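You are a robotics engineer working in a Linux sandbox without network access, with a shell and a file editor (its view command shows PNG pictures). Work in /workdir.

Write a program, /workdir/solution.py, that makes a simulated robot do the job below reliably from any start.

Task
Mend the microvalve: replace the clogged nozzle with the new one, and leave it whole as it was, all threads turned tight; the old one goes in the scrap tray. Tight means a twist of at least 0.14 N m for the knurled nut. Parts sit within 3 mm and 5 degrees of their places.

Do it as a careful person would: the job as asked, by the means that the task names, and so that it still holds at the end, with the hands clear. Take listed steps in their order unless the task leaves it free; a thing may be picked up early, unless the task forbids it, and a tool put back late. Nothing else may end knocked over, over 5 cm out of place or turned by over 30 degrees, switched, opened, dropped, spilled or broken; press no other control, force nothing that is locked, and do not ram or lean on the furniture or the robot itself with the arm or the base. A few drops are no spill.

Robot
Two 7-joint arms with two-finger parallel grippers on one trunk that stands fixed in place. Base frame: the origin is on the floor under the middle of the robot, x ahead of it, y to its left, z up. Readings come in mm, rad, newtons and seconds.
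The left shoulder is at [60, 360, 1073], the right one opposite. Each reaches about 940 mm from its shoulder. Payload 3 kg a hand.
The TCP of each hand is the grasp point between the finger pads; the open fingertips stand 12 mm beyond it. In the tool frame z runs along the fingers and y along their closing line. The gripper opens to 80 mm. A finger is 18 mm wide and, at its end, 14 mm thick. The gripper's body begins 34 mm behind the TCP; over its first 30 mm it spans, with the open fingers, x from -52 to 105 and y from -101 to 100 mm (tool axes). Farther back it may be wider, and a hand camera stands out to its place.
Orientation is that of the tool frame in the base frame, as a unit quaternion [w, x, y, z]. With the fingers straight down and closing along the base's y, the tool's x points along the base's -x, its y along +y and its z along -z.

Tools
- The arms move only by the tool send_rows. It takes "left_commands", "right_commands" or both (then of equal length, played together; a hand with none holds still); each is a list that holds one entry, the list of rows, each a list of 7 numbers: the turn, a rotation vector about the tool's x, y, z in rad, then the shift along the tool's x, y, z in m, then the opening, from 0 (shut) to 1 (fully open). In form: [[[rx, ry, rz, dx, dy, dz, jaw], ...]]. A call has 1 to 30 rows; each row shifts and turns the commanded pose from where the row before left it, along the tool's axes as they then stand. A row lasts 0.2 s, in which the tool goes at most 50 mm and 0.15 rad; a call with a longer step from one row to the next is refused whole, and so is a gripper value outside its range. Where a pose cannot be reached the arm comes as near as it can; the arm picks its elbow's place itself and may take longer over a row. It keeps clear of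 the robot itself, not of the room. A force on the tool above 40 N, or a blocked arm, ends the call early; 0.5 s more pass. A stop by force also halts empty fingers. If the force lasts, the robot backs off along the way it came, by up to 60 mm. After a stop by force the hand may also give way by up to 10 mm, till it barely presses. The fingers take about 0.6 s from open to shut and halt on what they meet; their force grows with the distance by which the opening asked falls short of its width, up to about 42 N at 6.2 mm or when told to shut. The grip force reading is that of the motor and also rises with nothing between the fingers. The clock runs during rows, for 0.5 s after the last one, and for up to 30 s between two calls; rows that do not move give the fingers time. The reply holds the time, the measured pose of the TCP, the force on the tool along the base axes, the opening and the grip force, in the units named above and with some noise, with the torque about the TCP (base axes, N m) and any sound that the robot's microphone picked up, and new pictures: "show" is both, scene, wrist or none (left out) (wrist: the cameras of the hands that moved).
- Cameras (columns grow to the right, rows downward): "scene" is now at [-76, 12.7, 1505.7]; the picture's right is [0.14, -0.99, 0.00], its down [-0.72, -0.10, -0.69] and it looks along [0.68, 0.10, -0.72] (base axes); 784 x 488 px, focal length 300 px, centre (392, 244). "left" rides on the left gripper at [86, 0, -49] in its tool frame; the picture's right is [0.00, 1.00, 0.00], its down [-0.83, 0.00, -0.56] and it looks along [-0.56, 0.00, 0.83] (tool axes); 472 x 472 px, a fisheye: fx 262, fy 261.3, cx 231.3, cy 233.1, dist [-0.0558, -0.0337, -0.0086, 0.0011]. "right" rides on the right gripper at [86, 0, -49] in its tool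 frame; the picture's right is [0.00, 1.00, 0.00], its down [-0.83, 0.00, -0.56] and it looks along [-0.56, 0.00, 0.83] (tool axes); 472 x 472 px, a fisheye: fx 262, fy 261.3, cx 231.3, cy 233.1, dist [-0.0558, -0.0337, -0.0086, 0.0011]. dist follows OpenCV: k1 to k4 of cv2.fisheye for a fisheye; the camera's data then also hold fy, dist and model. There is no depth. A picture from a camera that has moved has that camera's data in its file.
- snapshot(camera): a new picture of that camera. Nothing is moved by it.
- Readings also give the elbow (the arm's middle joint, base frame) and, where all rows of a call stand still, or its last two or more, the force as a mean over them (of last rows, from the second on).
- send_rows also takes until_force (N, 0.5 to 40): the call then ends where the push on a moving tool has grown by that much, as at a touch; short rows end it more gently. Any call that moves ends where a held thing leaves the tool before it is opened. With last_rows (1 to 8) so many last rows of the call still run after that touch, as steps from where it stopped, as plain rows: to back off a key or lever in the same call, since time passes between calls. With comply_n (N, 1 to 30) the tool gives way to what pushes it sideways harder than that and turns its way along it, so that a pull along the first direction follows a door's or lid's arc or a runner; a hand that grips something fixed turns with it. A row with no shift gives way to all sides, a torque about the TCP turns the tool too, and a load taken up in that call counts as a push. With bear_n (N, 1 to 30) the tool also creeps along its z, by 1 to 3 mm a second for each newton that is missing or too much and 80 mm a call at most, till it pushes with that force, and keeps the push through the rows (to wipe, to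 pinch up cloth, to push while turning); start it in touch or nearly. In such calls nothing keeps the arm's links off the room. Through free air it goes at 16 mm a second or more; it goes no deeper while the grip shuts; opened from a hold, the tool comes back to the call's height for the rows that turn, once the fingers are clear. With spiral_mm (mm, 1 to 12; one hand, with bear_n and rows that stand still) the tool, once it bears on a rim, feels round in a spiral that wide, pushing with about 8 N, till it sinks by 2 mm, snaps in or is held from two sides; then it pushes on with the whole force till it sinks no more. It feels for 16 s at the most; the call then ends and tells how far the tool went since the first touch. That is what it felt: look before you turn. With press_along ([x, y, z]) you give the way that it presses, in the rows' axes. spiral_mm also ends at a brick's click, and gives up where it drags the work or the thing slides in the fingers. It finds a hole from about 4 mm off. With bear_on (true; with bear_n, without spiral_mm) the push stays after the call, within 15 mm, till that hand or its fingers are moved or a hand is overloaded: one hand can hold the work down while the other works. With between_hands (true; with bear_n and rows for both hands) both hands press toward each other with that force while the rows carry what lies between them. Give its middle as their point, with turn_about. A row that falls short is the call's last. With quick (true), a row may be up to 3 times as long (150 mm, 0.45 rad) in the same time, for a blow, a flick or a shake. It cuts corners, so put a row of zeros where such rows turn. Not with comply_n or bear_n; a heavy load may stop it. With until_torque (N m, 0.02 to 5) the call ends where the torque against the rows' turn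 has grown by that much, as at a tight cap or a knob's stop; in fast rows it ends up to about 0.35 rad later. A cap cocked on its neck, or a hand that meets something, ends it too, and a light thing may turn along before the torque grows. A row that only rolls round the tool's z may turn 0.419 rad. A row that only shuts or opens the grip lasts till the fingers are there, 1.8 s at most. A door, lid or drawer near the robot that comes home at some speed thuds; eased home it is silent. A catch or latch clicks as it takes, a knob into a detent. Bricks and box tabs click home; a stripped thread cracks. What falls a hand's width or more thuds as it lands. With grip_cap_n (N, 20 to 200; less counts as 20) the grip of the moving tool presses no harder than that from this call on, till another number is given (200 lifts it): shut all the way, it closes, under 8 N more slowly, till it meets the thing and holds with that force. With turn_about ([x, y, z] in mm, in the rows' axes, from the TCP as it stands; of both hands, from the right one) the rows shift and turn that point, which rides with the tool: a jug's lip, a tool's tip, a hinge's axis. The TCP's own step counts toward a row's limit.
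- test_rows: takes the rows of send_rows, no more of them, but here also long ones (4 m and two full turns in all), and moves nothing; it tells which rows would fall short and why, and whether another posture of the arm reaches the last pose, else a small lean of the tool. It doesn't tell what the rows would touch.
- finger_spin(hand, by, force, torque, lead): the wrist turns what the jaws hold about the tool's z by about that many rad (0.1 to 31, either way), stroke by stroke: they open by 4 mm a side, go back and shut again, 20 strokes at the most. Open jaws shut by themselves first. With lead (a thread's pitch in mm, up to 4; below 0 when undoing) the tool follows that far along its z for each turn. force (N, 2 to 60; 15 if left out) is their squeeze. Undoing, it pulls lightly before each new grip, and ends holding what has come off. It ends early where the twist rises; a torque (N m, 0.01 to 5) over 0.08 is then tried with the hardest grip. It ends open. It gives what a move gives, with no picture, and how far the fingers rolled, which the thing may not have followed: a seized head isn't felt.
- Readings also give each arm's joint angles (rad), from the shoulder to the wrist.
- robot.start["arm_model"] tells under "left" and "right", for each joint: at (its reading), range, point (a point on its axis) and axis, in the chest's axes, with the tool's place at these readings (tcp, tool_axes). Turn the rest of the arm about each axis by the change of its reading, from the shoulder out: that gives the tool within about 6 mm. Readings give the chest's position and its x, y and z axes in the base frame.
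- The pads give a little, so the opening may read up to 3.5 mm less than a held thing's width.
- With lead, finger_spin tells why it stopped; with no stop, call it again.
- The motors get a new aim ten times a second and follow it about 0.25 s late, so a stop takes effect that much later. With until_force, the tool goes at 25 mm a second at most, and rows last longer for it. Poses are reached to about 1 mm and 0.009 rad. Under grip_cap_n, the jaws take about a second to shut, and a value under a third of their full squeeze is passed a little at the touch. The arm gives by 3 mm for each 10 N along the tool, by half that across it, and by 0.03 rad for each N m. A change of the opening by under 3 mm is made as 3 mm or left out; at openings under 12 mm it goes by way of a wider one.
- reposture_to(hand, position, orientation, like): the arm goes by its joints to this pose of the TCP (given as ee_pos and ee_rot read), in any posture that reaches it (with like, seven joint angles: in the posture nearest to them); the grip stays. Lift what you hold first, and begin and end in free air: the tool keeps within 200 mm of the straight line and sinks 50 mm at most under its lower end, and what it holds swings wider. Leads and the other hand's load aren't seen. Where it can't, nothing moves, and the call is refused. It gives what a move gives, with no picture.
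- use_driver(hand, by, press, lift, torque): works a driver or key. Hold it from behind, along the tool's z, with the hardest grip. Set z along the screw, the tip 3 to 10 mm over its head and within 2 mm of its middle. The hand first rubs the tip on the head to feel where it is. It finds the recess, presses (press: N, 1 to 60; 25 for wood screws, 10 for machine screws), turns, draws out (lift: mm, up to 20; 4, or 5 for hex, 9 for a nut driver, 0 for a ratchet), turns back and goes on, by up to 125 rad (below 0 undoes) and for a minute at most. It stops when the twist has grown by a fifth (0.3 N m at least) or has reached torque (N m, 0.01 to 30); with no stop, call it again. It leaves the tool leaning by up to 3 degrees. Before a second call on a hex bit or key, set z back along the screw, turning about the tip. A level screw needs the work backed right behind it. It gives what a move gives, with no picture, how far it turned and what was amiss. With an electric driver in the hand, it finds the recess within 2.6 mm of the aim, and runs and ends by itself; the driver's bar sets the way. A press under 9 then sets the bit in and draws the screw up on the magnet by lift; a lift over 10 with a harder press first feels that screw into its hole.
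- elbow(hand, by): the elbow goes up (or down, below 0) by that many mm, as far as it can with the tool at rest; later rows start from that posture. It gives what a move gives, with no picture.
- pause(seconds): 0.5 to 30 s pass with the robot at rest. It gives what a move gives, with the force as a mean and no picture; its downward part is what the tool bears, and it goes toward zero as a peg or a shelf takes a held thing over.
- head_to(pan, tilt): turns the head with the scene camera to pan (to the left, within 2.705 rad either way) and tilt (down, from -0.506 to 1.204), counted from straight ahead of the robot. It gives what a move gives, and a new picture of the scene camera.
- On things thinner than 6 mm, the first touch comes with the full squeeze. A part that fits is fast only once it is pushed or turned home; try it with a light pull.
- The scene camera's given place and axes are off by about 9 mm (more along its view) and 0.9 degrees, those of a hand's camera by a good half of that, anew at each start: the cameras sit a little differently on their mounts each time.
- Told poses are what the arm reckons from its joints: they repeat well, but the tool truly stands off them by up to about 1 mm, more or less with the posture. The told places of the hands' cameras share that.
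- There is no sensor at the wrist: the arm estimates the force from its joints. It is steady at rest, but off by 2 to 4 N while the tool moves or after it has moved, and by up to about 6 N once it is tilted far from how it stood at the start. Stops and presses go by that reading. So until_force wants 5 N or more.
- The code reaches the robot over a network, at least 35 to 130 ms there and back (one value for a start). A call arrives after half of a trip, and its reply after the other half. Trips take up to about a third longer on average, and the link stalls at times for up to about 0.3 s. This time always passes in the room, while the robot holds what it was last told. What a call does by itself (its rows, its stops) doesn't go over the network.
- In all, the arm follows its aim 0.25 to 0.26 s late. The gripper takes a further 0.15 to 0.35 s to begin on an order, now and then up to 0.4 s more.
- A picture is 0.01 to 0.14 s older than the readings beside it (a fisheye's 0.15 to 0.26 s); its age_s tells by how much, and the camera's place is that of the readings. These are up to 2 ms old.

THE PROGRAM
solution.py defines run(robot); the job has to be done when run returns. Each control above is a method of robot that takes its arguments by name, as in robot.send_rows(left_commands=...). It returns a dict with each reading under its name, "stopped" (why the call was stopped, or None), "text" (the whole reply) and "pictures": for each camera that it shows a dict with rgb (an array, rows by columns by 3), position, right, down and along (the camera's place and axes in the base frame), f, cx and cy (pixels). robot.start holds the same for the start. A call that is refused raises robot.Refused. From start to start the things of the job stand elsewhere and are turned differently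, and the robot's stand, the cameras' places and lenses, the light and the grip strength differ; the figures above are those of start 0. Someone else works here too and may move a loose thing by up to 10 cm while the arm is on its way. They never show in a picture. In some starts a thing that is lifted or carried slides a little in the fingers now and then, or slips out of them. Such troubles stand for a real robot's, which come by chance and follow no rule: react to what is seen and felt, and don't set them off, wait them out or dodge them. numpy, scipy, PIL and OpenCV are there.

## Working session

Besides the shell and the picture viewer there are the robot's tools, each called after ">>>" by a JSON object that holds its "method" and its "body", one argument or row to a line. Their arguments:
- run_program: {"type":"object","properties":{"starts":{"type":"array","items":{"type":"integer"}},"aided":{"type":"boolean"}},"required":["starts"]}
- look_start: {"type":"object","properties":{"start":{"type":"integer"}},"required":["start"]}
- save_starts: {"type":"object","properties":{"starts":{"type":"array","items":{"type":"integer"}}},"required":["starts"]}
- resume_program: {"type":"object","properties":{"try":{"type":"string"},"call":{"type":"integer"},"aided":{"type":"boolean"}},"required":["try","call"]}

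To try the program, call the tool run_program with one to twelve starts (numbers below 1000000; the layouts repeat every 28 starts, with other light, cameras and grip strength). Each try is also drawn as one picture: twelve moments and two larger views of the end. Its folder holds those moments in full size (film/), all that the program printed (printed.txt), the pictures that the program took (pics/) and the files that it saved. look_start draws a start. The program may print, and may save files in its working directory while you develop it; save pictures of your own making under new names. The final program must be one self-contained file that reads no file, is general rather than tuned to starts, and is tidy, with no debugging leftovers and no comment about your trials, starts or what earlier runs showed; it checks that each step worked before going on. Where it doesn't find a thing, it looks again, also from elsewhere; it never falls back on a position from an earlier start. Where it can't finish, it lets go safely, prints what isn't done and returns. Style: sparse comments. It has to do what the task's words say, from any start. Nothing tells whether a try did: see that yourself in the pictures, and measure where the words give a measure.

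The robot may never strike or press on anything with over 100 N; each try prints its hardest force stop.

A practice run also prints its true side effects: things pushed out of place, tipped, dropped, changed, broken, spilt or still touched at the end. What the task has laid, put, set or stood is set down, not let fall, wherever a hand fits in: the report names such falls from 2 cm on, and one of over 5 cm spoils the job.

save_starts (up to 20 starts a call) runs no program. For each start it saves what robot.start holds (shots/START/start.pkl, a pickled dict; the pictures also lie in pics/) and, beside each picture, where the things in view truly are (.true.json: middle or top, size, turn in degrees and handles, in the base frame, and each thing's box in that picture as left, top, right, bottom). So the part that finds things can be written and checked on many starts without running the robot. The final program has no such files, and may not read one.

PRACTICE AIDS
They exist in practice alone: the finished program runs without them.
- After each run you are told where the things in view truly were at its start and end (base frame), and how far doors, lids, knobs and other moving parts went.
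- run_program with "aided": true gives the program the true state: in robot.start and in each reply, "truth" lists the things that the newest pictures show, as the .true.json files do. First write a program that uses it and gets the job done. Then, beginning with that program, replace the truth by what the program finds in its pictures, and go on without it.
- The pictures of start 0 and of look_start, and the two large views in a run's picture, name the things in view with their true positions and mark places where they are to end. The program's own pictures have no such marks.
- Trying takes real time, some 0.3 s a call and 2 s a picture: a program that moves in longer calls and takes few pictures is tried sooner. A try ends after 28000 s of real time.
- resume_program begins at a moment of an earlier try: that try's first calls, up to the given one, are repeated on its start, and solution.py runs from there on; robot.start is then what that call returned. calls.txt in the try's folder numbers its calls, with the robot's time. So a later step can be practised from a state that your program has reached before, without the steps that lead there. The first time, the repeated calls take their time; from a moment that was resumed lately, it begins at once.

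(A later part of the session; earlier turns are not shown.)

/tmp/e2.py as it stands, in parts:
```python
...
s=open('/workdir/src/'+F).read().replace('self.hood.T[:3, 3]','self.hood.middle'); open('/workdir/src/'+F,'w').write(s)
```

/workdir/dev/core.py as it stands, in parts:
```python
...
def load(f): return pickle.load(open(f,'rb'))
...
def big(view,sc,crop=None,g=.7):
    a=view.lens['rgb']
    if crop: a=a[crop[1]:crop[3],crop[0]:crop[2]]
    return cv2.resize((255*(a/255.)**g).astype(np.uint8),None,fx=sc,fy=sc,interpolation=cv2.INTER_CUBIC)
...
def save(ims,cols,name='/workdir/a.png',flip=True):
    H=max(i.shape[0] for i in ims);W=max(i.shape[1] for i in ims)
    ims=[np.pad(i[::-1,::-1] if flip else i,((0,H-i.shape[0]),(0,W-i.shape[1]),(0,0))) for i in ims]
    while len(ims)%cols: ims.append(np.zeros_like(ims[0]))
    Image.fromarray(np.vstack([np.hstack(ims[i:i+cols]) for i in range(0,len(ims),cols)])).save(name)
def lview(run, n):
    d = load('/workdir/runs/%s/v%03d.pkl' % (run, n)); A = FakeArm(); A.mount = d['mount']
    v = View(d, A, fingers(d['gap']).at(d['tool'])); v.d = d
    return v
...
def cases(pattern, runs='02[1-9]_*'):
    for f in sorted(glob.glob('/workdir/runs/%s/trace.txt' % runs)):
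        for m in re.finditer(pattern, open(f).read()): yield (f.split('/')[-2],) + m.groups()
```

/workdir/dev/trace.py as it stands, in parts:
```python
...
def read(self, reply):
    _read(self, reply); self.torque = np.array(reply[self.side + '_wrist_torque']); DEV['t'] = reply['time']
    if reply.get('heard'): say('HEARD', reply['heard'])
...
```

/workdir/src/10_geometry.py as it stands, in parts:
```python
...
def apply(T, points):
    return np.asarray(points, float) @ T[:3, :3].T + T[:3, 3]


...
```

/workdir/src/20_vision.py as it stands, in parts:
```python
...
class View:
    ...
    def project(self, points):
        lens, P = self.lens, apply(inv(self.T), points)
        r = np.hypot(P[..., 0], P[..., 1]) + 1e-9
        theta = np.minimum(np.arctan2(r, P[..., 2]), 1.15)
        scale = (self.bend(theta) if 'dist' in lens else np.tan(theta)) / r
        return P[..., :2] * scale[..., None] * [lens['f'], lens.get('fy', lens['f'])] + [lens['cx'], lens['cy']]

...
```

>>> {"method": "run_program", "body": {
  "starts": [140,143,145,147,148,150,152,153,155,157,162,164],
  "aided": true
}}

```text
start 140: the program ran to its end; ended at 211 s after 137 calls; force stops 0; side effects: jv hood on the floor; picture: runs/028_start140/film.png
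truly, at the start (base frame, mm): nozzle middle [753.0, 30.0, 734.0], turned -81.0 degrees; nozzle hood middle [624.0, 186.0, 802.0], turned -45.0 degrees; scrap top [639.0, 12.0, 724.0], turned 57.0 degrees; leaflet middle [837.0, 326.0, 853.0], turned -47.0 degrees; scrap tray middle [639.0, 12.0, 731.0], turned 57.0 degrees
truly, at the end (base frame, mm): nozzle middle [753.0, 30.0, 734.0], turned -81.0 degrees; heater plate middle [624.0, 186.0, 800.0], turned -45.0 degrees; nozzle hood middle [298.0, 38.0, 24.0], turned -112.0 degrees; knurled nut middle [603.0, 207.0, 812.0], turned -45.0 degrees; knurled nut middle [646.0, 165.0, 812.0], turned -45.0 degrees; clogged nozzle middle [624.0, 186.0, 800.0], turned -45.0 degrees; scrap top [639.0, 12.0, 724.0], turned 57.0 degrees
FAIL take the hood off Trouble('the hood was not found')
FAIL snap the hood on Trouble('the hood was not found')

start 143: the program ran to its end; ended at 4160 s after 2520 calls; force stops 0; side effects: none; picture: runs/028_start143/film.png
truly, at the start (base frame, mm): nozzle middle [812.0, 137.0, 734.0], turned -149.0 degrees; nozzle hood middle [660.0, 151.0, 802.0], turned -45.0 degrees; scrap top [644.0, -12.0, 724.0], turned 12.0 degrees; scrap tray middle [644.0, -12.0, 731.0], turned 12.0 degrees; leaflet middle [800.0, 370.0, 853.0], turned -55.0 degrees
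truly, at the end (base frame, mm): heater plate middle [659.0, 151.0, 800.0], turned -45.0 degrees; nozzle hood middle [660.0, 151.0, 802.0], turned 135.0 degrees; knurled nut middle [547.0, 132.0, 730.0], turned 91.0 degrees; knurled nut middle [377.0, 126.0, 730.0], turned 126.0 degrees; clogged nozzle middle [644.0, -13.0, 738.0], turned -60.0 degrees; scrap top [644.0, -13.0, 724.0], turned 13.0 degrees
FAIL screw a nut on tight Trouble('the nut could not be picked up')

start 145: the program ran to its end; ended at 764 s after 489 calls; force stops 1, the hardest at 40 N; side effects: none; picture: runs/028_start145/film.png
truly, at the start (base frame, mm): nozzle middle [574.0, -402.0, 734.0], turned -37.0 degrees; nozzle hood middle [473.0, -310.0, 802.0], turned -90.0 degrees; scrap top [355.0, -475.0, 724.0], turned 20.0 degrees; scrap tray middle [355.0, -475.0, 731.0], turned 20.0 degrees
truly, at the end (base frame, mm): 
FAIL put the heater plate back Trouble('the heater plate does not go into its place')

start 147: the program ran to its end; ended at 1313 s after 620 calls; force stops 0; side effects: none; picture: runs/028_start147/film.png
truly, at the start (base frame, mm): nozzle middle [872.0, -193.0, 734.0], turned -121.0 degrees; nozzle hood middle [660.0, 9.0, 802.0], turned -45.0 degrees; scrap top [753.0, -179.0, 724.0], turned -32.0 degrees; leaflet middle [807.0, 242.0, 853.0], turned -61.0 degrees; scrap tray middle [753.0, -179.0, 731.0], turned -32.0 degrees
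truly, at the end (base frame, mm): nozzle hood middle [660.0, 9.0, 802.0], turned -45.0 degrees; knurled nut middle [639.0, 30.0, 812.0], turned -121.0 degrees; knurled nut middle [681.0, -12.0, 812.0], turned 140.0 degrees; clogged nozzle middle [755.0, -183.0, 732.0], turned -164.0 degrees; scrap top [755.0, -177.0, 724.0], turned -34.0 degrees
truly, parts that move: door lever turns from 0 (shut) to 40 (open) degrees: -0 at the start, -0 to -0 on the way, -0 at the end

start 148: the program ran to its end; ended at 1012 s after 475 calls; force stops 2, the hardest at 40 N; side effects: none; picture: runs/028_start148/film.png
truly, at the start (base frame, mm): nozzle middle [480.0, -137.0, 734.0], turned -73.0 degrees; nozzle hood middle [523.0, 140.0, 802.0], turned -90.0 degrees; scrap top [388.0, -61.0, 724.0], turned 168.0 degrees; scrap tray middle [388.0, -61.0, 731.0], turned 168.0 degrees; leaflet middle [775.0, 112.0, 853.0], turned -96.0 degrees
truly, at the end (base frame, mm): nozzle hood middle [523.0, 140.0, 802.0], turned -90.0 degrees; clogged nozzle middle [388.0, -62.0, 732.0], turned 75.0 degrees; scrap top [388.0, -61.0, 724.0], turned 168.0 degrees

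start 150: the program ran to its end; ended at 1143 s after 573 calls; force stops 0; side effects: none; picture: runs/028_start150/film.png
truly, at the start (base frame, mm): nozzle middle [765.0, 91.0, 734.0], turned -83.0 degrees; nozzle hood middle [660.0, 80.0, 802.0], turned -45.0 degrees; scrap top [672.0, -97.0, 724.0], turned -34.0 degrees; scrap tray middle [672.0, -97.0, 731.0], turned -34.0 degrees; leaflet middle [811.0, 313.0, 853.0], turned -52.0 degrees
truly, at the end (base frame, mm): nozzle hood middle [660.0, 80.0, 802.0], turned -44.0 degrees; clogged nozzle middle [672.0, -98.0, 738.0], turned -60.0 degrees; scrap top [672.0, -97.0, 724.0], turned -34.0 degrees

start 152: the program ran to its end; ended at 1834 s after 1098 calls; force stops 0; side effects: none; picture: runs/028_start152/film.png
truly, at the start (base frame, mm): nozzle middle [679.0, 234.0, 734.0], turned 129.0 degrees; nozzle hood middle [624.0, 186.0, 802.0], turned -45.0 degrees; scrap top [598.0, 16.0, 724.0], turned 177.0 degrees; scrap tray middle [598.0, 16.0, 731.0], turned 177.0 degrees
truly, at the end (base frame, mm): heater plate middle [624.0, 187.0, 801.0], turned -46.0 degrees; nozzle hood middle [624.0, 186.0, 802.0], turned -45.0 degrees; knurled nut middle [710.0, 32.0, 730.0], turned 149.0 degrees; clogged nozzle middle [600.0, 16.0, 732.0], turned 136.0 degrees; scrap top [598.0, 16.0, 724.0], turned 177.0 degrees
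FAIL screw a nut on tight Trouble('the hand camera cannot be brought there')

start 153: the program ran to its end; ended at 1218 s after 596 calls; force stops 0; side effects: none; picture: runs/028_start153/film.png
truly, at the start (base frame, mm): nozzle middle [731.0, -88.0, 734.0], turned 126.0 degrees; nozzle hood middle [660.0, 9.0, 802.0], turned -45.0 degrees; scrap top [609.0, -156.0, 724.0], turned -30.0 degrees; scrap tray middle [609.0, -156.0, 731.0], turned -30.0 degrees; leaflet middle [796.0, 195.0, 853.0], turned -45.0 degrees
truly, at the end (base frame, mm): nozzle hood middle [660.0, 9.0, 802.0], turned -45.0 degrees; clogged nozzle middle [611.0, -158.0, 738.0], turned -45.0 degrees; scrap top [608.0, -158.0, 724.0], turned -29.0 degrees
truly, parts that move: door lever turns from 0 (shut) to 40 (open) degrees: -0 at the start, -0 to -0 on the way, -0 at the end

start 155: the program ran to its end; ended at 1047 s after 492 calls; force stops 0; side effects: none; picture: runs/028_start155/film.png
truly, at the start (base frame, mm): nozzle middle [550.0, -124.0, 734.0], turned 62.0 degrees; nozzle hood middle [660.0, 9.0, 802.0], turned -45.0 degrees; scrap top [692.0, -149.0, 724.0], turned -13.0 degrees; scrap tray middle [692.0, -149.0, 731.0], turned -13.0 degrees; leaflet middle [862.0, 130.0, 853.0], turned -55.0 degrees
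truly, at the end (base frame, mm): nozzle middle [660.0, 10.0, 800.0], turned 15.0 degrees; nozzle hood middle [660.0, 9.0, 802.0], turned -45.0 degrees; clogged nozzle middle [695.0, -149.0, 738.0], turned -59.0 degrees; scrap top [692.0, -149.0, 724.0], turned -13.0 degrees
truly, parts that move: door lever turns from 0 (shut) to 40 (open) degrees: -0 at the start, -0 to -0 on the way, -0 at the end

start 157: the program ran to its end; ended at 1189 s after 568 calls; force stops 0; side effects: none; picture: runs/028_start157/film.png
truly, at the start (base frame, mm): nozzle middle [397.0, 42.0, 734.0], turned 84.0 degrees; nozzle hood middle [473.0, 90.0, 802.0], turned -90.0 degrees; scrap top [385.0, -96.0, 724.0], turned -68.0 degrees; leaflet middle [725.0, -15.0, 853.0], turned -103.0 degrees; scrap tray middle [385.0, -96.0, 731.0], turned -68.0 degrees
truly, at the end (base frame, mm): nozzle hood middle [473.0, 90.0, 802.0], turned -90.0 degrees; clogged nozzle middle [366.0, -73.0, 738.0], turned -109.0 degrees; scrap top [385.0, -96.0, 724.0], turned -68.0 degrees

start 162: the program ran to its end; ended at 1015 s after 455 calls; force stops 1, the hardest at 40 N; side effects: none; picture: runs/028_start162/film.png
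truly, at the start (base frame, mm): nozzle middle [608.0, -40.0, 734.0], turned 6.0 degrees; nozzle hood middle [523.0, 40.0, 802.0], turned -90.0 degrees; scrap top [435.0, -155.0, 724.0], turned -124.0 degrees; leaflet middle [769.0, -2.0, 853.0], turned -91.0 degrees; scrap tray middle [435.0, -155.0, 731.0], turned -124.0 degrees
truly, at the end (base frame, mm): nozzle middle [523.0, 40.0, 800.0], turned 29.0 degrees; nozzle hood middle [523.0, 40.0, 802.0], turned -90.0 degrees; clogged nozzle middle [435.0, -155.0, 738.0], turned -105.0 degrees; scrap top [435.0, -155.0, 724.0], turned -124.0 degrees

start 164: the program ran to its end; ended at 1743 s after 919 calls; force stops 0; side effects: none; picture: runs/028_start164/film.png
truly, at the start (base frame, mm): nozzle middle [645.0, 29.0, 734.0], turned -106.0 degrees; nozzle hood middle [523.0, 40.0, 802.0], turned -90.0 degrees; scrap top [392.0, -115.0, 724.0], turned -29.0 degrees; scrap tray middle [392.0, -115.0, 731.0], turned -29.0 degrees; leaflet middle [798.0, 88.0, 853.0], turned -90.0 degrees
truly, at the end (base frame, mm): nozzle middle [523.0, 40.0, 800.0], turned -150.0 degrees; nozzle hood middle [523.0, 40.0, 802.0], turned -90.0 degrees; clogged nozzle middle [392.0, -115.0, 738.0], turned -90.0 degrees; scrap top [392.0, -115.0, 724.0], turned -29.0 degrees
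```

```bash
cd /workdir && cat > dev/tr.sh <<'E'
#!/bin/bash
# tr.sh run_start from to [regex]
awk -v a=$2 -v b=$3 '$1>=a && $1<=b' runs/$1/trace.txt | grep -E "${4:-.}" | grep -v -E "${X:-stroke|look ->}" | sed -e 's/stopped in row \([0-9]*\) ([a-z]* hand): /r\1 /g' -e 's/  */ /g' -e 's/\[ /[/g' -e 's/ \]/]/g' -e 's/ f\[[^]]*\]//' -e 's/the force on the too/F/' -e 's/truetilt/tt/' | cut -c1-${W:-160} | head -${N:-40}
E
chmod +x dev/tr.sh; grep -h "DROP" runs/028_start140/trace.txt; grep -h -E "resists" runs/028_*/trace.txt | sed 's/.*-> \([A-Za-z]*\).*stopped in row \([0-9]*\).*/\1 \2/' | cut -c1-60| sort | uniq -c | tr '\n' ';'; grep -h HEARD runs/028_*/trace.txt | sed 's/^ *[0-9]* *//' | sort | uniq -c; grep -E "DROP|> put_on|FAIL" runs/028_start143/trace.txt | cut -c1-100; N=32 dev/tr.sh 028_start143 100 700 "DROP|measure nut|locate nut|choose_grasp|grasp grip20|confirm nut"
```

```text
   69    NOTE DROP hood <[ -5.6 -89.9 184.1] h-10 p2>
      9 True 2;      5 True 3;      1 True 4;      2 True 5;     12 HEARD pop
     11 HEARD snap
     38 HEARD thud
   58    NOTE DROP hood <[-17.2 -63.  159.5] h-5 p0>
  202    NOTE DROP nut <[-79.2 -84.9 151.9] h41 p-37>
  613    NOTE DROP nut <[-107.1 -145.4  151.2] h41 p-22>
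  980  > put_on new nozzle
 1010     NOTE DROP new nozzle <[129.2   9.1  54.6] h43 p5>
 1119  > put_on heater plate
 1143  > put_on nut
 4008  NOTE FAIL screw a nut on tight the nut could not be picked up
 4017   > put_on hood
 196 choose_grasp -> (0.0,L,<[-130. -170. 15.5] h-15 p0> open34 grip20 hold[0. 0. 8.5]) 
 202 NOTE DROP nut <[-79.2 -84.9 151.9] h41 p-37>
 207 > locate nut
 216 measure nut (v11,v12) [-66.7 -92.1 10.3] -> (0,None) m0.00
 220 measure nut (v11,v12,v13) [-66.7 -92.1 10.3] -> (0.3,<[-67.4 -92.3 10.3] y45 t90@45>) m0.33 err[-0.3 1.2 -0.1] dyaw29 tt90
 228 measure nut (v11,v12,v13,v14) [-66.7 -92.1 10.3] -> (0.3,<[-66.5 -93.6 10.3] y45 t90@45>) m0.32 err[-0.6 -0.4 -0.1] dyaw29 tt90
 234 measure nut (v11,v12,v13,v14,v15) [-66.7 -92.1 10.3] -> (0.3,<[-66.9 -93.2 10.3] y49 t90@49>) m0.32 err[-0.5 0.2 -0.1] dyaw-27 tt90
 242 measure nut (v16,v17) [87.1 -68.1 10.3] -> (0,None) m0.00
 247 measure nut (v16,v17,v18) [87.1 -68.1 10.3] -> (0,None) m0.00
 266 measure nut (v21,v22) [62. 26.2 18.3] -> (0,None) m0.00
 277 measure nut (v21,v22,v23) [62. 26.2 18.3] -> (0.2,<[62.1 37.7 18.3] y-87 t90@-87>) m0.20 err[49.2 4.9 -74.1] dyaw-27 tt0
 284 measure nut (v21,v22,v23,v24) [62. 26.2 18.3] -> (0.2,<[61.8 38.6 18.3] y-87 t90@-87>) m0.20 err[49.6 5.7 -74.1] dyaw-27 tt0
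 292 measure nut (v25,v26) [-62. -24.6 18.3] -> (0,None) m0.00
 296 measure nut (v25,v26,v27) [-62. -24.6 18.3] -> (0.2,<[-62.5 -13. 18.3] y-179 t90@-179>) m0.23 err[59.2 53.9 7.9] dyaw-15 tt90
 302 measure nut (v25,v26,v27,v28) [-62. -24.6 18.3] -> (0.2,<[-62.2 -12.3 18.3] y177 t90@177>) m0.18 err[59.9 54.2 7.9] dyaw-19 tt90
 316 measure nut (v30,v31) [119.1 32.3 16.3] -> (0,None) m0.00
 320 measure nut (v30,v31,v32) [119.1 32.3 16.3] -> (0.2,<[120.4 26.2 7.] y45 t0@0>) m0.17 err[82.4 -44.5 -85.4] dyaw-15 tt0
 333 measure nut (v34,v35) [-254.4 -110.6 10.3] -> (0,None) m0.00
 341 measure nut (v34,v35,v36) [-254.4 -110.6 10.3] -> (0.2,<[-245.8 -114.9 7.] y45 t0@0>) m0.19 err[-142.6 111.1 -3.4] dyaw29 tt90
 355 measure nut (v38,v39) [-236.3 50.3 13.] -> (0,None) m0.00
 360 measure nut (v38,v39,v40) [-236.3 50.3 13.] -> (0.2,<[-250.4 49.3 16.3] y5 t90@5>) m0.16 err[-30. 230.6 5.9] dyaw-11 tt90
 373 measure nut (v42,v43) [32. -151.1 10.3] -> (0,None) m0.00
 377 measure nut (v42,v43,v44) [32. -151.1 10.3] -> (0,None) m0.00
 390 measure nut (v46,v47) [-50.5 41.6 15.] -> (0,None) m0.00
 394 measure nut (v46,v47,v48) [-50.5 41.6 15.] -> (0.2,<[-44.5 41.9 18.3] y-111 t90@-111>) m0.23 err[-23.3 83. -74.1] dyaw9 tt0
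 401 measure nut (v46,v47,v48,v49) [-50.5 41.6 15.] -> (0.2,<[-42.5 37.7 10.3] y77 t90@77>) m0.17 err[109.1 75.7 -0.1] dyaw1 tt90
 412 measure nut (v50,v51) [63.1 -27.3 15.] -> (0,None) m0.00
 421 measure nut (v50,v51,v52) [63.1 -27.3 15.] -> (0.2,<[59.4 -24.8 18.3] y97 t90@97>) m0.21 err[3.2 -37.5 -74.1] dyaw-23 tt0
 426 measure nut (v50,v51,v52,v53) [63.1 -27.3 15.] -> (0.3,<[58.6 -23.7 18.3] y93 t90@93>) m0.26 err[3.4 -36.2 -74.1] dyaw-27 tt0
 448 measure nut (v56,v57) [-46.3 0.1 18.3] -> (0,None) m0.00
 453 measure nut (v56,v57,v58) [-46.3 0.1 18.3] -> (0,None) m0.00
 467 measure nut (v60,v61) [208.3 59.9 16.3] -> (0,None) m0.00
```

```bash
cd /workdir && N=30 dev/tr.sh 028_start143 1143 4010 "choose_grasp|grasp grip|confirm nut|> set_down|feel|NOTE"; echo; N=14 dev/tr.sh 028_start152 900 1900 "DROP|choose_grasp|grasp grip|confirm nut|> set_down|NOTE"; echo; N=44 W=150 dev/tr.sh 028_start145 300 800 "DROP|grasp grip|measure|confirm heat|> set_down|NOTE|STOP|check_hold|insert"
```

```text
 1143 choose_grasp -> (0.2,L,<[-181.8 -216.7 15.5] h-15 p-0> open34 grip20 hold[0. 0. 8.5]) 
 1147 confirm nut v153 -> False <[-181.8 -216.7 7.] y45 t0@0> err[0.9 -0.2 -3.4] dyaw-6 tt53
 1482 choose_grasp -> (69.1,L,<[-62.8 -46.7 23.7] h74 p25> open36 grip20 hold[-6.3 -0. 8.9]) 
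 1488 confirm nut v225 -> False <[-60.7 -37.5 18.3] y-91 t90@-91> err[43.2 35.2 7.9] dyaw13 tt90
 1868 choose_grasp -> (0.0,L,<[-182.4 -216.6 15.5] h-22 p-0> open34 grip20 hold[0. 0. 8.5]) 
 1874 confirm nut v301 -> False <[-182.4 -216.6 7.] y53 t0@0> err[0.5 0.3 -3.4] dyaw2 tt53
 2218 choose_grasp -> (0.2,L,<[-182.1 -217.1 15.5] h-15 p-0> open34 grip20 hold[0. 0. 8.5]) 
 2223 confirm nut v371 -> False <[-182.1 -217.1 7.] y45 t0@0> err[0.4 -0.3 -3.4] dyaw-6 tt53
 2582 choose_grasp -> (145.8,L,<[-185.3 -218.6 16.2] h-41 p-50> open35 grip20 hold[-5.1 0. 8.2]) 
 2589 confirm nut v441 -> False <[-187.6 -216.7 7.] h-131 p-0> err[-3.2 3.9 -3.4] dyaw-2 tt53
 2985 choose_grasp -> (0.2,L,<[-181.9 -217.2 15.5] h-15 p-0> open34 grip20 hold[0. 0. 8.5]) 
 2989 confirm nut v520 -> False <[-181.9 -217.2 7.] y45 t0@0> err[0.4 -0.4 -3.4] dyaw-6 tt53
 3349 choose_grasp -> (150.7,L,<[-26.2 40.9 23.8] h104 p-15> open36 grip20 hold[1.5 0. 6.1]) 
 3358 confirm nut v597 -> False <[-25. 38. 18.3] y-91 t90@-91> err[121.8 63.5 7.9] dyaw13 tt90
 3362 feel <[-26.2 40.9 23.8] h104 p-15> 7 -> False <[-26.5 40.8 23.3] h104 p-15> gap37.5 
 3369 grasp grip20 -> False <[-31.7 40.6 23.5] h104 p-15> gap13.8 
 3738 choose_grasp -> (85.0,L,<[-51.7 34.1 25.3] h-55 p30> open35 grip20 hold[-4.7 0. 10.9]) 
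 3742 confirm nut v670 -> False <[-46.3 26.3 18.3] y125 t90@125> err[98.4 70.3 7.9] dyaw-11 tt90
 3995 choose_grasp -> (141.3,L,<[75.6 -70.6 16.7] h-35 p-15> open35 grip20 hold[-8.4 0. 4.4]) 
 4002 confirm nut v721 -> True <[84.9 -77.5 10.3] y145 t90@145> err[118. -95.8 -0.1] dyaw9 tt90
 4005 feel <[79.1 -73.5 16.7] h-35 p-15> 7 -> True <[79.4 -73.5 36.3] h-35 p-15> gap36.0 r3 F 
 4006 feel <[79.1 -73.5 16.7] h-35 p-15> 9 -> True <[79.6 -73.2 36.3] h-35 p-15> gap36.0 r3 F 
 4008 NOTE FAIL screw a nut on tight the nut could not be picked up

 902 > set_down L <[102.2 -137. 18.4] h90 p-0>
 916 choose_grasp -> (11.5,L,<[5. 73.1 14.5] h-95 p0> open31 grip17 hold[0. 0. 0.]) 
 928 grasp grip17 -> True <[4.3 71.8 14.6] h-96 p-0> gap16.2 
 944 choose_grasp -> (0.1,L,<[191.3 -50.2 14.] h-15 p-0> open38 grip24 hold[0. 0. 9.5]) 
 956 grasp grip24 -> True <[191. -51.1 14.1] h-15 p-0> gap23.5 
 968 choose_grasp -> (45.2,L,<[92.6 -12.4 18.1] h-4 p-25> open34 grip20 hold[-6.1 0. 9.4]) 
 976 confirm nut v121 -> True <[94.7 -12.7 7.] y41 t0@0> err[1.1 -0.4 0.7] dyaw21 tt0
 981 grasp grip20 -> True <[93.4 -12.3 17.8] h-4 p-25> gap20.4 
 983 choose_grasp -> (0.1,L,<[170. -50. 15.5] h-15 p-0> open34 grip20 hold[0. 0. 8.5]) 
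 983 > set_down L <[169.3 -48.9 17.8] h-60 p-25>
 1008 choose_grasp -> (0.1,L,<[169.1 -48.7 15.5] h-8 p-0> open34 grip20 hold[0. 0. 8.5]) 
 1014 confirm nut v125 -> True <[170.2 -50.1 7.] y37 t0@0> err[1.2 -1.2 0.7] dyaw13 tt0
 1020 grasp grip20 -> True <[170.8 -49.5 15.1] h-8 p-0> gap19.9 
 1161 grasp grip20 -> True <[29.3 -0.3 99.9] h52 p-0> gap19.9 

 346 > set_down R <[270. -30. 15.5] h-165 p-0>
 351 NOTE DROP nut <[133.1 -12.7 152.] h-152 p28>
 364 measure nut (v15,v16) [78.5 6.7 10.3] -> (0,None) m0.00
 372 measure nut (v15,v16,v17) [78.5 6.7 10.3] -> (0.4,<[75.4 6.7 10.3] y-10 t90@-10>) m0.43
 383 grasp grip24 -> True <[0. -0.7 89.7] h-180 p-0> gap23.6 
 384 > set_down R <[270. -30. 13.8] h150 p-0>
 391 NOTE DROP heater plate <[202.6 -22.8 161.1] h166 p40>
 408 measure heater plate (v19,v20) [120.1 -2.4 3.6] -> (0.9,<[123.1 3.4 12.] y-18 t90@-108>) m0.91
 419 grasp grip17 -> True <[0. -0.1 81.1] h-150 p-0> gap16.4 
 431 measure scrap tray (v22,v23) [163.8 -121. 8.8] -> (0.8,<[162.2 -120.1 11.] y111 t0@111>) m0.83
 433 > set_down R <[162.2 -120.1 19.1] h90 p-0>
 449 measure new nozzle (v26,v27) [92.8 99.2 11.6] -> (0.9,<[92.5 100.8 14.5] y-8 t0@-8>) m0.87
 462 grasp grip17 -> True <[91.9 101.1 15.] h83 p-0> gap16.4 
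 468 NOTE DROP new nozzle <[81.6 89.9 161.2] h85 p38>
 482 measure new nozzle (v29,v30) [116.7 159.7 11.6] -> (0.9,<[117. 161.3 14.5] y15 t0@15>) m0.88
 497 grasp grip12 -> True <[116.7 159.4 24.2] h73 p5> gap10.7 
 498 > set_down R <[268.1 -31.9 24.2] h45 p5>
 514 measure new nozzle (v32,v33) [268.1 -31.6 11.6] -> (0.8,<[268.9 -30.4 14.5] y48 t0@48>) m0.83
 525 grasp grip17 -> True <[269.2 -29.4 15.2] h76 p0> gap16.4 
 530 check_hold R -> None v35 hold [0.4 0. 0.7] tilt -0.8 err[1. 1.2 0.2] dyaw0 tt0
 530 > insert R
 543 confirm heater plate v37 -> True <[123.3 3.2 12.] y-18 t90@-108>
 550 grasp grip9 -> True <[133.6 0.1 23.3] h162 p15> gap8.5 
 552 > set_down R <[262. -22. 50.4] y-45 t105@-45>
 563 STOP <[252.9 -19.7 76.5] y-40 t111@-45> gap8.5 r15 the arm was blocke 
 564 > set_down R <[262. -22. 50.4] y-45 t105@-45>
 573 STOP <[262. -21.2 97.7] y-46 t105@-45> gap8.5 r4 the arm was blocked 
 574 > set_down R <[262. -22. 50.4] y-45 t105@-45>
 583 STOP <[261.7 -19.8 100.4] y-45 t105@-45> gap8.5 r6 the arm was blocked 
 585 > set_down R <[262. -22. 50.4] y-45 t105@-45>
 594 STOP <[262.3 -20.6 94.7] y-46 t105@-45> gap8.5 r6 the arm was blocked 
 595 > set_down R <[262. -22. 50.4] y-45 t105@-45>
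 604 STOP <[262.3 -21.4 101.] y-46 t105@-45> gap8.5 r5 the arm was blocked 
 605 > set_down R <[262. -22. 50.4] y-45 t105@-45>
 614 STOP <[262.7 -16. 91.2] y-49 t106@-45> gap8.5 r6 the arm was blocked 
 616 > set_down R <[262. -22. 50.4] y-45 t105@-45>
 625 STOP <[263. -20.1 94.8] y-46 t105@-45> gap8.5 r6 the arm was blocked 
 626 > set_down R <[262. -22. 50.4] y-45 t105@-45>
 634 STOP <[262.7 -21.9 101.2] y-46 t105@-45> gap8.5 r5 the arm was blocked 
 636 > set_down R <[262. -22. 50.4] y-45 t105@-45>
 644 STOP <[262.2 -21.3 100.5] y-46 t105@-45> gap8.5 r6 the arm was blocked 
 646 > set_down R <[262. -22. 50.4] y-45 t105@-45>
 654 STOP <[261.8 -22. 100.5] y-44 t105@-45> gap8.5 r5 the arm was blocked 
 655 NOTE FAIL put the heater plate back the heater plate does not go into its place
```

```bash
cd /workdir && for s in 147 148 150 152 153 155 157 162 164; do echo "== $s"; awk '/DROP/{printf "%s DROP %s %s | ", $1,$4,$5; d=1} /measure/ && d{last=$0} /choose_grasp|> take_off|> unscrew|in_tray/ && d && last{match(last,/m[01]\.[0-9]+.*/); print $1, substr(last,RSTART); d=0; last=""}' runs/028_start$s/trace.txt | sed 's/  */ /g; s/truetilt/tt/' | cut -c1-110; grep -c "grasp grip" runs/028_start$s/trace.txt; done 2>&1 | paste -sd' ' | sed 's/== /\n== /g'
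```

```text
== 147 70 DROP hood <[ | 94 m0.96 err[-0.7 -0.8 -0.4] dyaw-0 tt90 345 DROP nut <[-30.4 | 363 m0.48 err[-1.2 -1.4 -0.2] dyaw9 tt180 384 DROP heater plate | 396 m0.63 err[-0.5 -1.2 0.3] dyaw-0 tt180 414 DROP clogged nozzle | 428 m0.91 err[-0. -0.2 0.3] dyaw-30 tt90 17 
== 148 67 DROP hood <[ | 86 m0.90 err[ 0.2 1. -1.2] dyaw0 tt0 206 DROP nut <[ | 225 m0.39 err[ 0.9 -0. 0. ] dyaw-30 tt90 359 DROP heater plate | 370 m0.68 err[-0.1 -0.6 1.6] dyaw-2 tt5 389 DROP clogged nozzle | 402 m0.68 err[-0.6 0.9 0.3] dyaw-29 tt90 14 
== 150 84 DROP hood <[ | 106 m0.81 err[0.3 0.2 0.4] dyaw-0 tt90 225 DROP nut <[ | 254 m0.54 err[-0.1 -0.6 0.6] dyaw-19 tt0 444 DROP new nozzle | 468 m0.97 err[ 0.6 -0.2 0.9] dyaw14 tt77 17 
== 152 77 DROP hood <[-25.2 | 96 m0.86 err[ 1.2 0.7 -0.3] dyaw0 tt0 214 DROP nut <[103.5 | 651 m0.00 765 DROP nut <[ | 783 m0.45 err[0.9 0.1 0.7] dyaw21 tt0 823 DROP clogged nozzle | 842 m0.79 err[ 0.2 -0.1 1. ] dyaw24 tt103 12 
== 153 200 DROP nut <[ | 217 m0.52 err[ 0. -0.4 -0.9] dyaw16 tt0 339 DROP nut <[ | 359 m0.62 err[-0.5 -0.8 -0.9] dyaw14 tt0 402 DROP clogged nozzle | 425 m0.72 err[-0.9 -0.6 -0.4] dyaw-0 tt0 477 DROP new nozzle | 492 m0.94 err[-1.1 -0.9 -0.4] dyaw-29 tt90 19 
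== 155 343 DROP heater plate | 354 m0.81 err[-0.2 0.6 -0.2] dyaw-0 tt0 402 DROP new nozzle | 414 m0.87 err[0. 1.1 0.8] dyaw-21 tt103 16 
== 157 213 DROP nut <[170. | 228 m0.56 err[ 0.1 -0.4 -0.1] dyaw-6 tt0 346 DROP nut <[166.8 | 363 m0.51 err[-1.1 -0.4 -0.1] dyaw29 tt180 385 DROP heater plate | 398 m0.92 err[-0.9 0.2 0.7] dyaw-1 tt15 450 DROP new nozzle | 464 m0.82 err[-0.7 0.1 1.7] dyaw26 tt90 17 
== 162 90 DROP hood <[ | 114 m0.86 err[-0.4 -0.1 -0.1] dyaw-1 tt90 233 DROP nut <[ | 256 m0.53 err[-0.6 -0.2 0.1] dyaw28 tt0 405 DROP heater plate | 416 m0.72 err[ 0.4 -0.2 0.6] dyaw0 tt0 458 DROP new nozzle | 470 m0.86 err[-0.3 0.1 0.6] dyaw-3 tt0 14 
== 164 191 DROP nut <[229.8 | 208 m0.39 err[-0.6 0.2 0. ] dyaw-29 tt90 328 DROP nut <[129.7 | 348 m0.37 err[-0.9 -1. 0. ] dyaw-29 tt90 366 DROP heater plate | 377 m0.92 err[0.3 0.3 2. ] dyaw1 tt7 391 DROP clogged nozzle | 403 m0.77 err[-0.4 -0.4 0.3] dyaw1 tt0 484 DROP new nozzle | 495 m0.93 err[-0.6 -0.6 0.7] dyaw-18 tt103 22
```

```bash
cd /workdir && ls runs/028_start145/film | tr '\n' ' '; python3 - <<'E'
from PIL import Image
import glob
f=sorted(glob.glob('/workdir/runs/028_start145/film/*'))
ims=[Image.open(x).convert('RGB') for x in f if any(k in x for k in ('09','10'))][:2]
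print([i.size for i in ims])
W=sum(i.size[0] for i in ims); o=Image.new('RGB',(W,ims[0].size[1])); x=0
for i in ims: o.paste(i,(x,0)); x+=i.size[0]
o.save('/workdir/a.png')
E
```

```text
00_0s.png 01_27s.png 02_65s.png 03_91s.png 04_127s.png 05_188s.png 06_236s.png 07_339s.png 08_426s.png 09_526s.png 10_722s.png 11_764s.png [(640, 400), (640, 400)]
```

View /workdir/a.png

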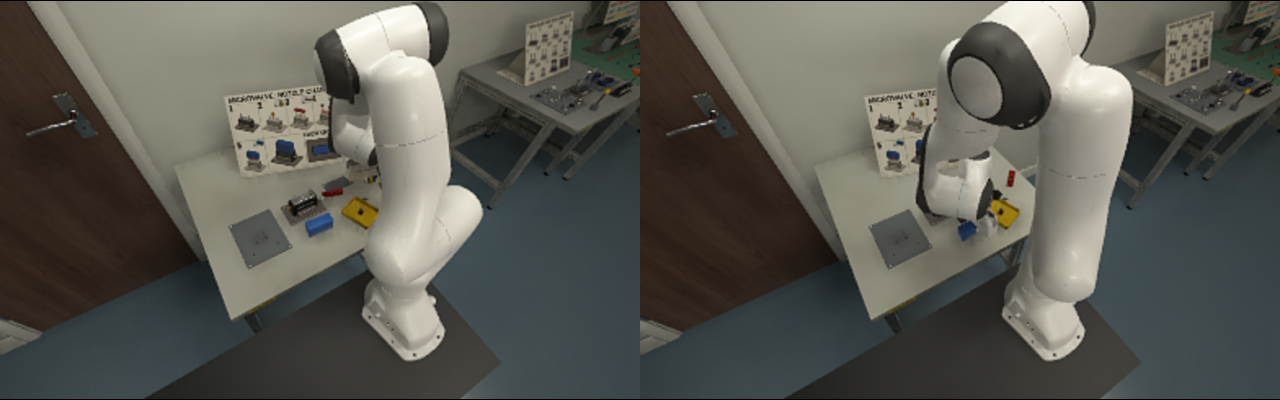

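```bash
cd /workdir && cat > dev/nutset.py <<'E'
exec(open('/workdir/dev/core.py').read())
def nutset(runs='02[4-9]_*'):
    out=[]
    for run,vs,near in cases(r'measure nut \(((?:v\d+,?){3})\) \[([^\]]*)\]',runs):
        ns=[int(x) for x in re.findall(r'\d+',vs)]; d=load('/workdir/runs/%s/v%03d.pkl'%(run,ns[-1]))
        p=apply(d['bench'],[float(x) for x in near.split()])
        tr=[t for t in d['truth'] if t['name']=='knurled nut' and 'centre' in t and np.linalg.norm((t['centre']-p)[:2])<14 and t['centre'][2]<770]
        if d['truth']: out.append((run,ns,p,tr[0] if tr else None))
    return out
E
cat > t.py <<'E'
exec(open('dev/nutset.py').read())
S=nutset(); pickle.dump(S,open('/tmp/nutset.pkl','wb'))
pos=[s for s in S if s[3]]; print(len(S),len(pos)); print([(s[0][9:],s[1][0],s[3]['tilt']) for s in pos])
ims=[]
seen=set()
for run,ns,p,tr in pos:
    key=(run,tuple(tr['centre']))
    if tr['tilt'] in (0,180) or key in seen: continue
    seen.add(key)
    for n in ns:
        v=lview(run,n); c=v.project(np.array(tr['centre'])).astype(int); c=np.clip(c,32,439)
        ims.append(big(v,3,(c[0]-32,c[1]-32,c[0]+32,c[1]+32)))
save(ims[:27],9)
E
python3 t.py
```

```text
262 56
[('105', 9, 0), ('113', 25, 0), ('97', 26, 90), ('97', 30, 0), ('143', 11, 90), ('143', 67, 53), ('143', 96, 90), ('143', 154, 53), ('143', 193, 90), ('143', 232, 53), ('143', 302, 53), ('143', 331, 90), ('143', 372, 53), ('143', 403, 90), ('143', 442, 53), ('143', 455, 90), ('143', 521, 53), ('143', 544, 90), ('143', 599, 53), ('143', 672, 53), ('147', 12, 180), ('147', 43, 180), ('147', 46, 180), ('147', 50, 180), ('147', 54, 90), ('147', 58, 0), ('148', 9, 90), ('148', 35, 90), ('148', 39, 0), ('150', 15, 0), ('152', 13, 90), ('152', 99, 0), ('152', 122, 0), ('152', 128, 90), ('152', 132, 90),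 ('152', 208, 90), ('153', 8, 0), ('153', 11, 0), ('157', 8, 0), ('157', 11, 180), ('157', 39, 180), ('157', 43, 180), ('157', 47, 0), ('162', 14, 0), ('164', 8, 90), ('164', 11, 90), ('164', 41, 180), ('164', 45, 180), ('164', 49, 90), ('164', 53, 180), ('164', 57, 90), ('164', 61, 180), ('164', 65, 90), ('164', 105, 90), ('164', 136, 0), ('164', 142, 0)]
```

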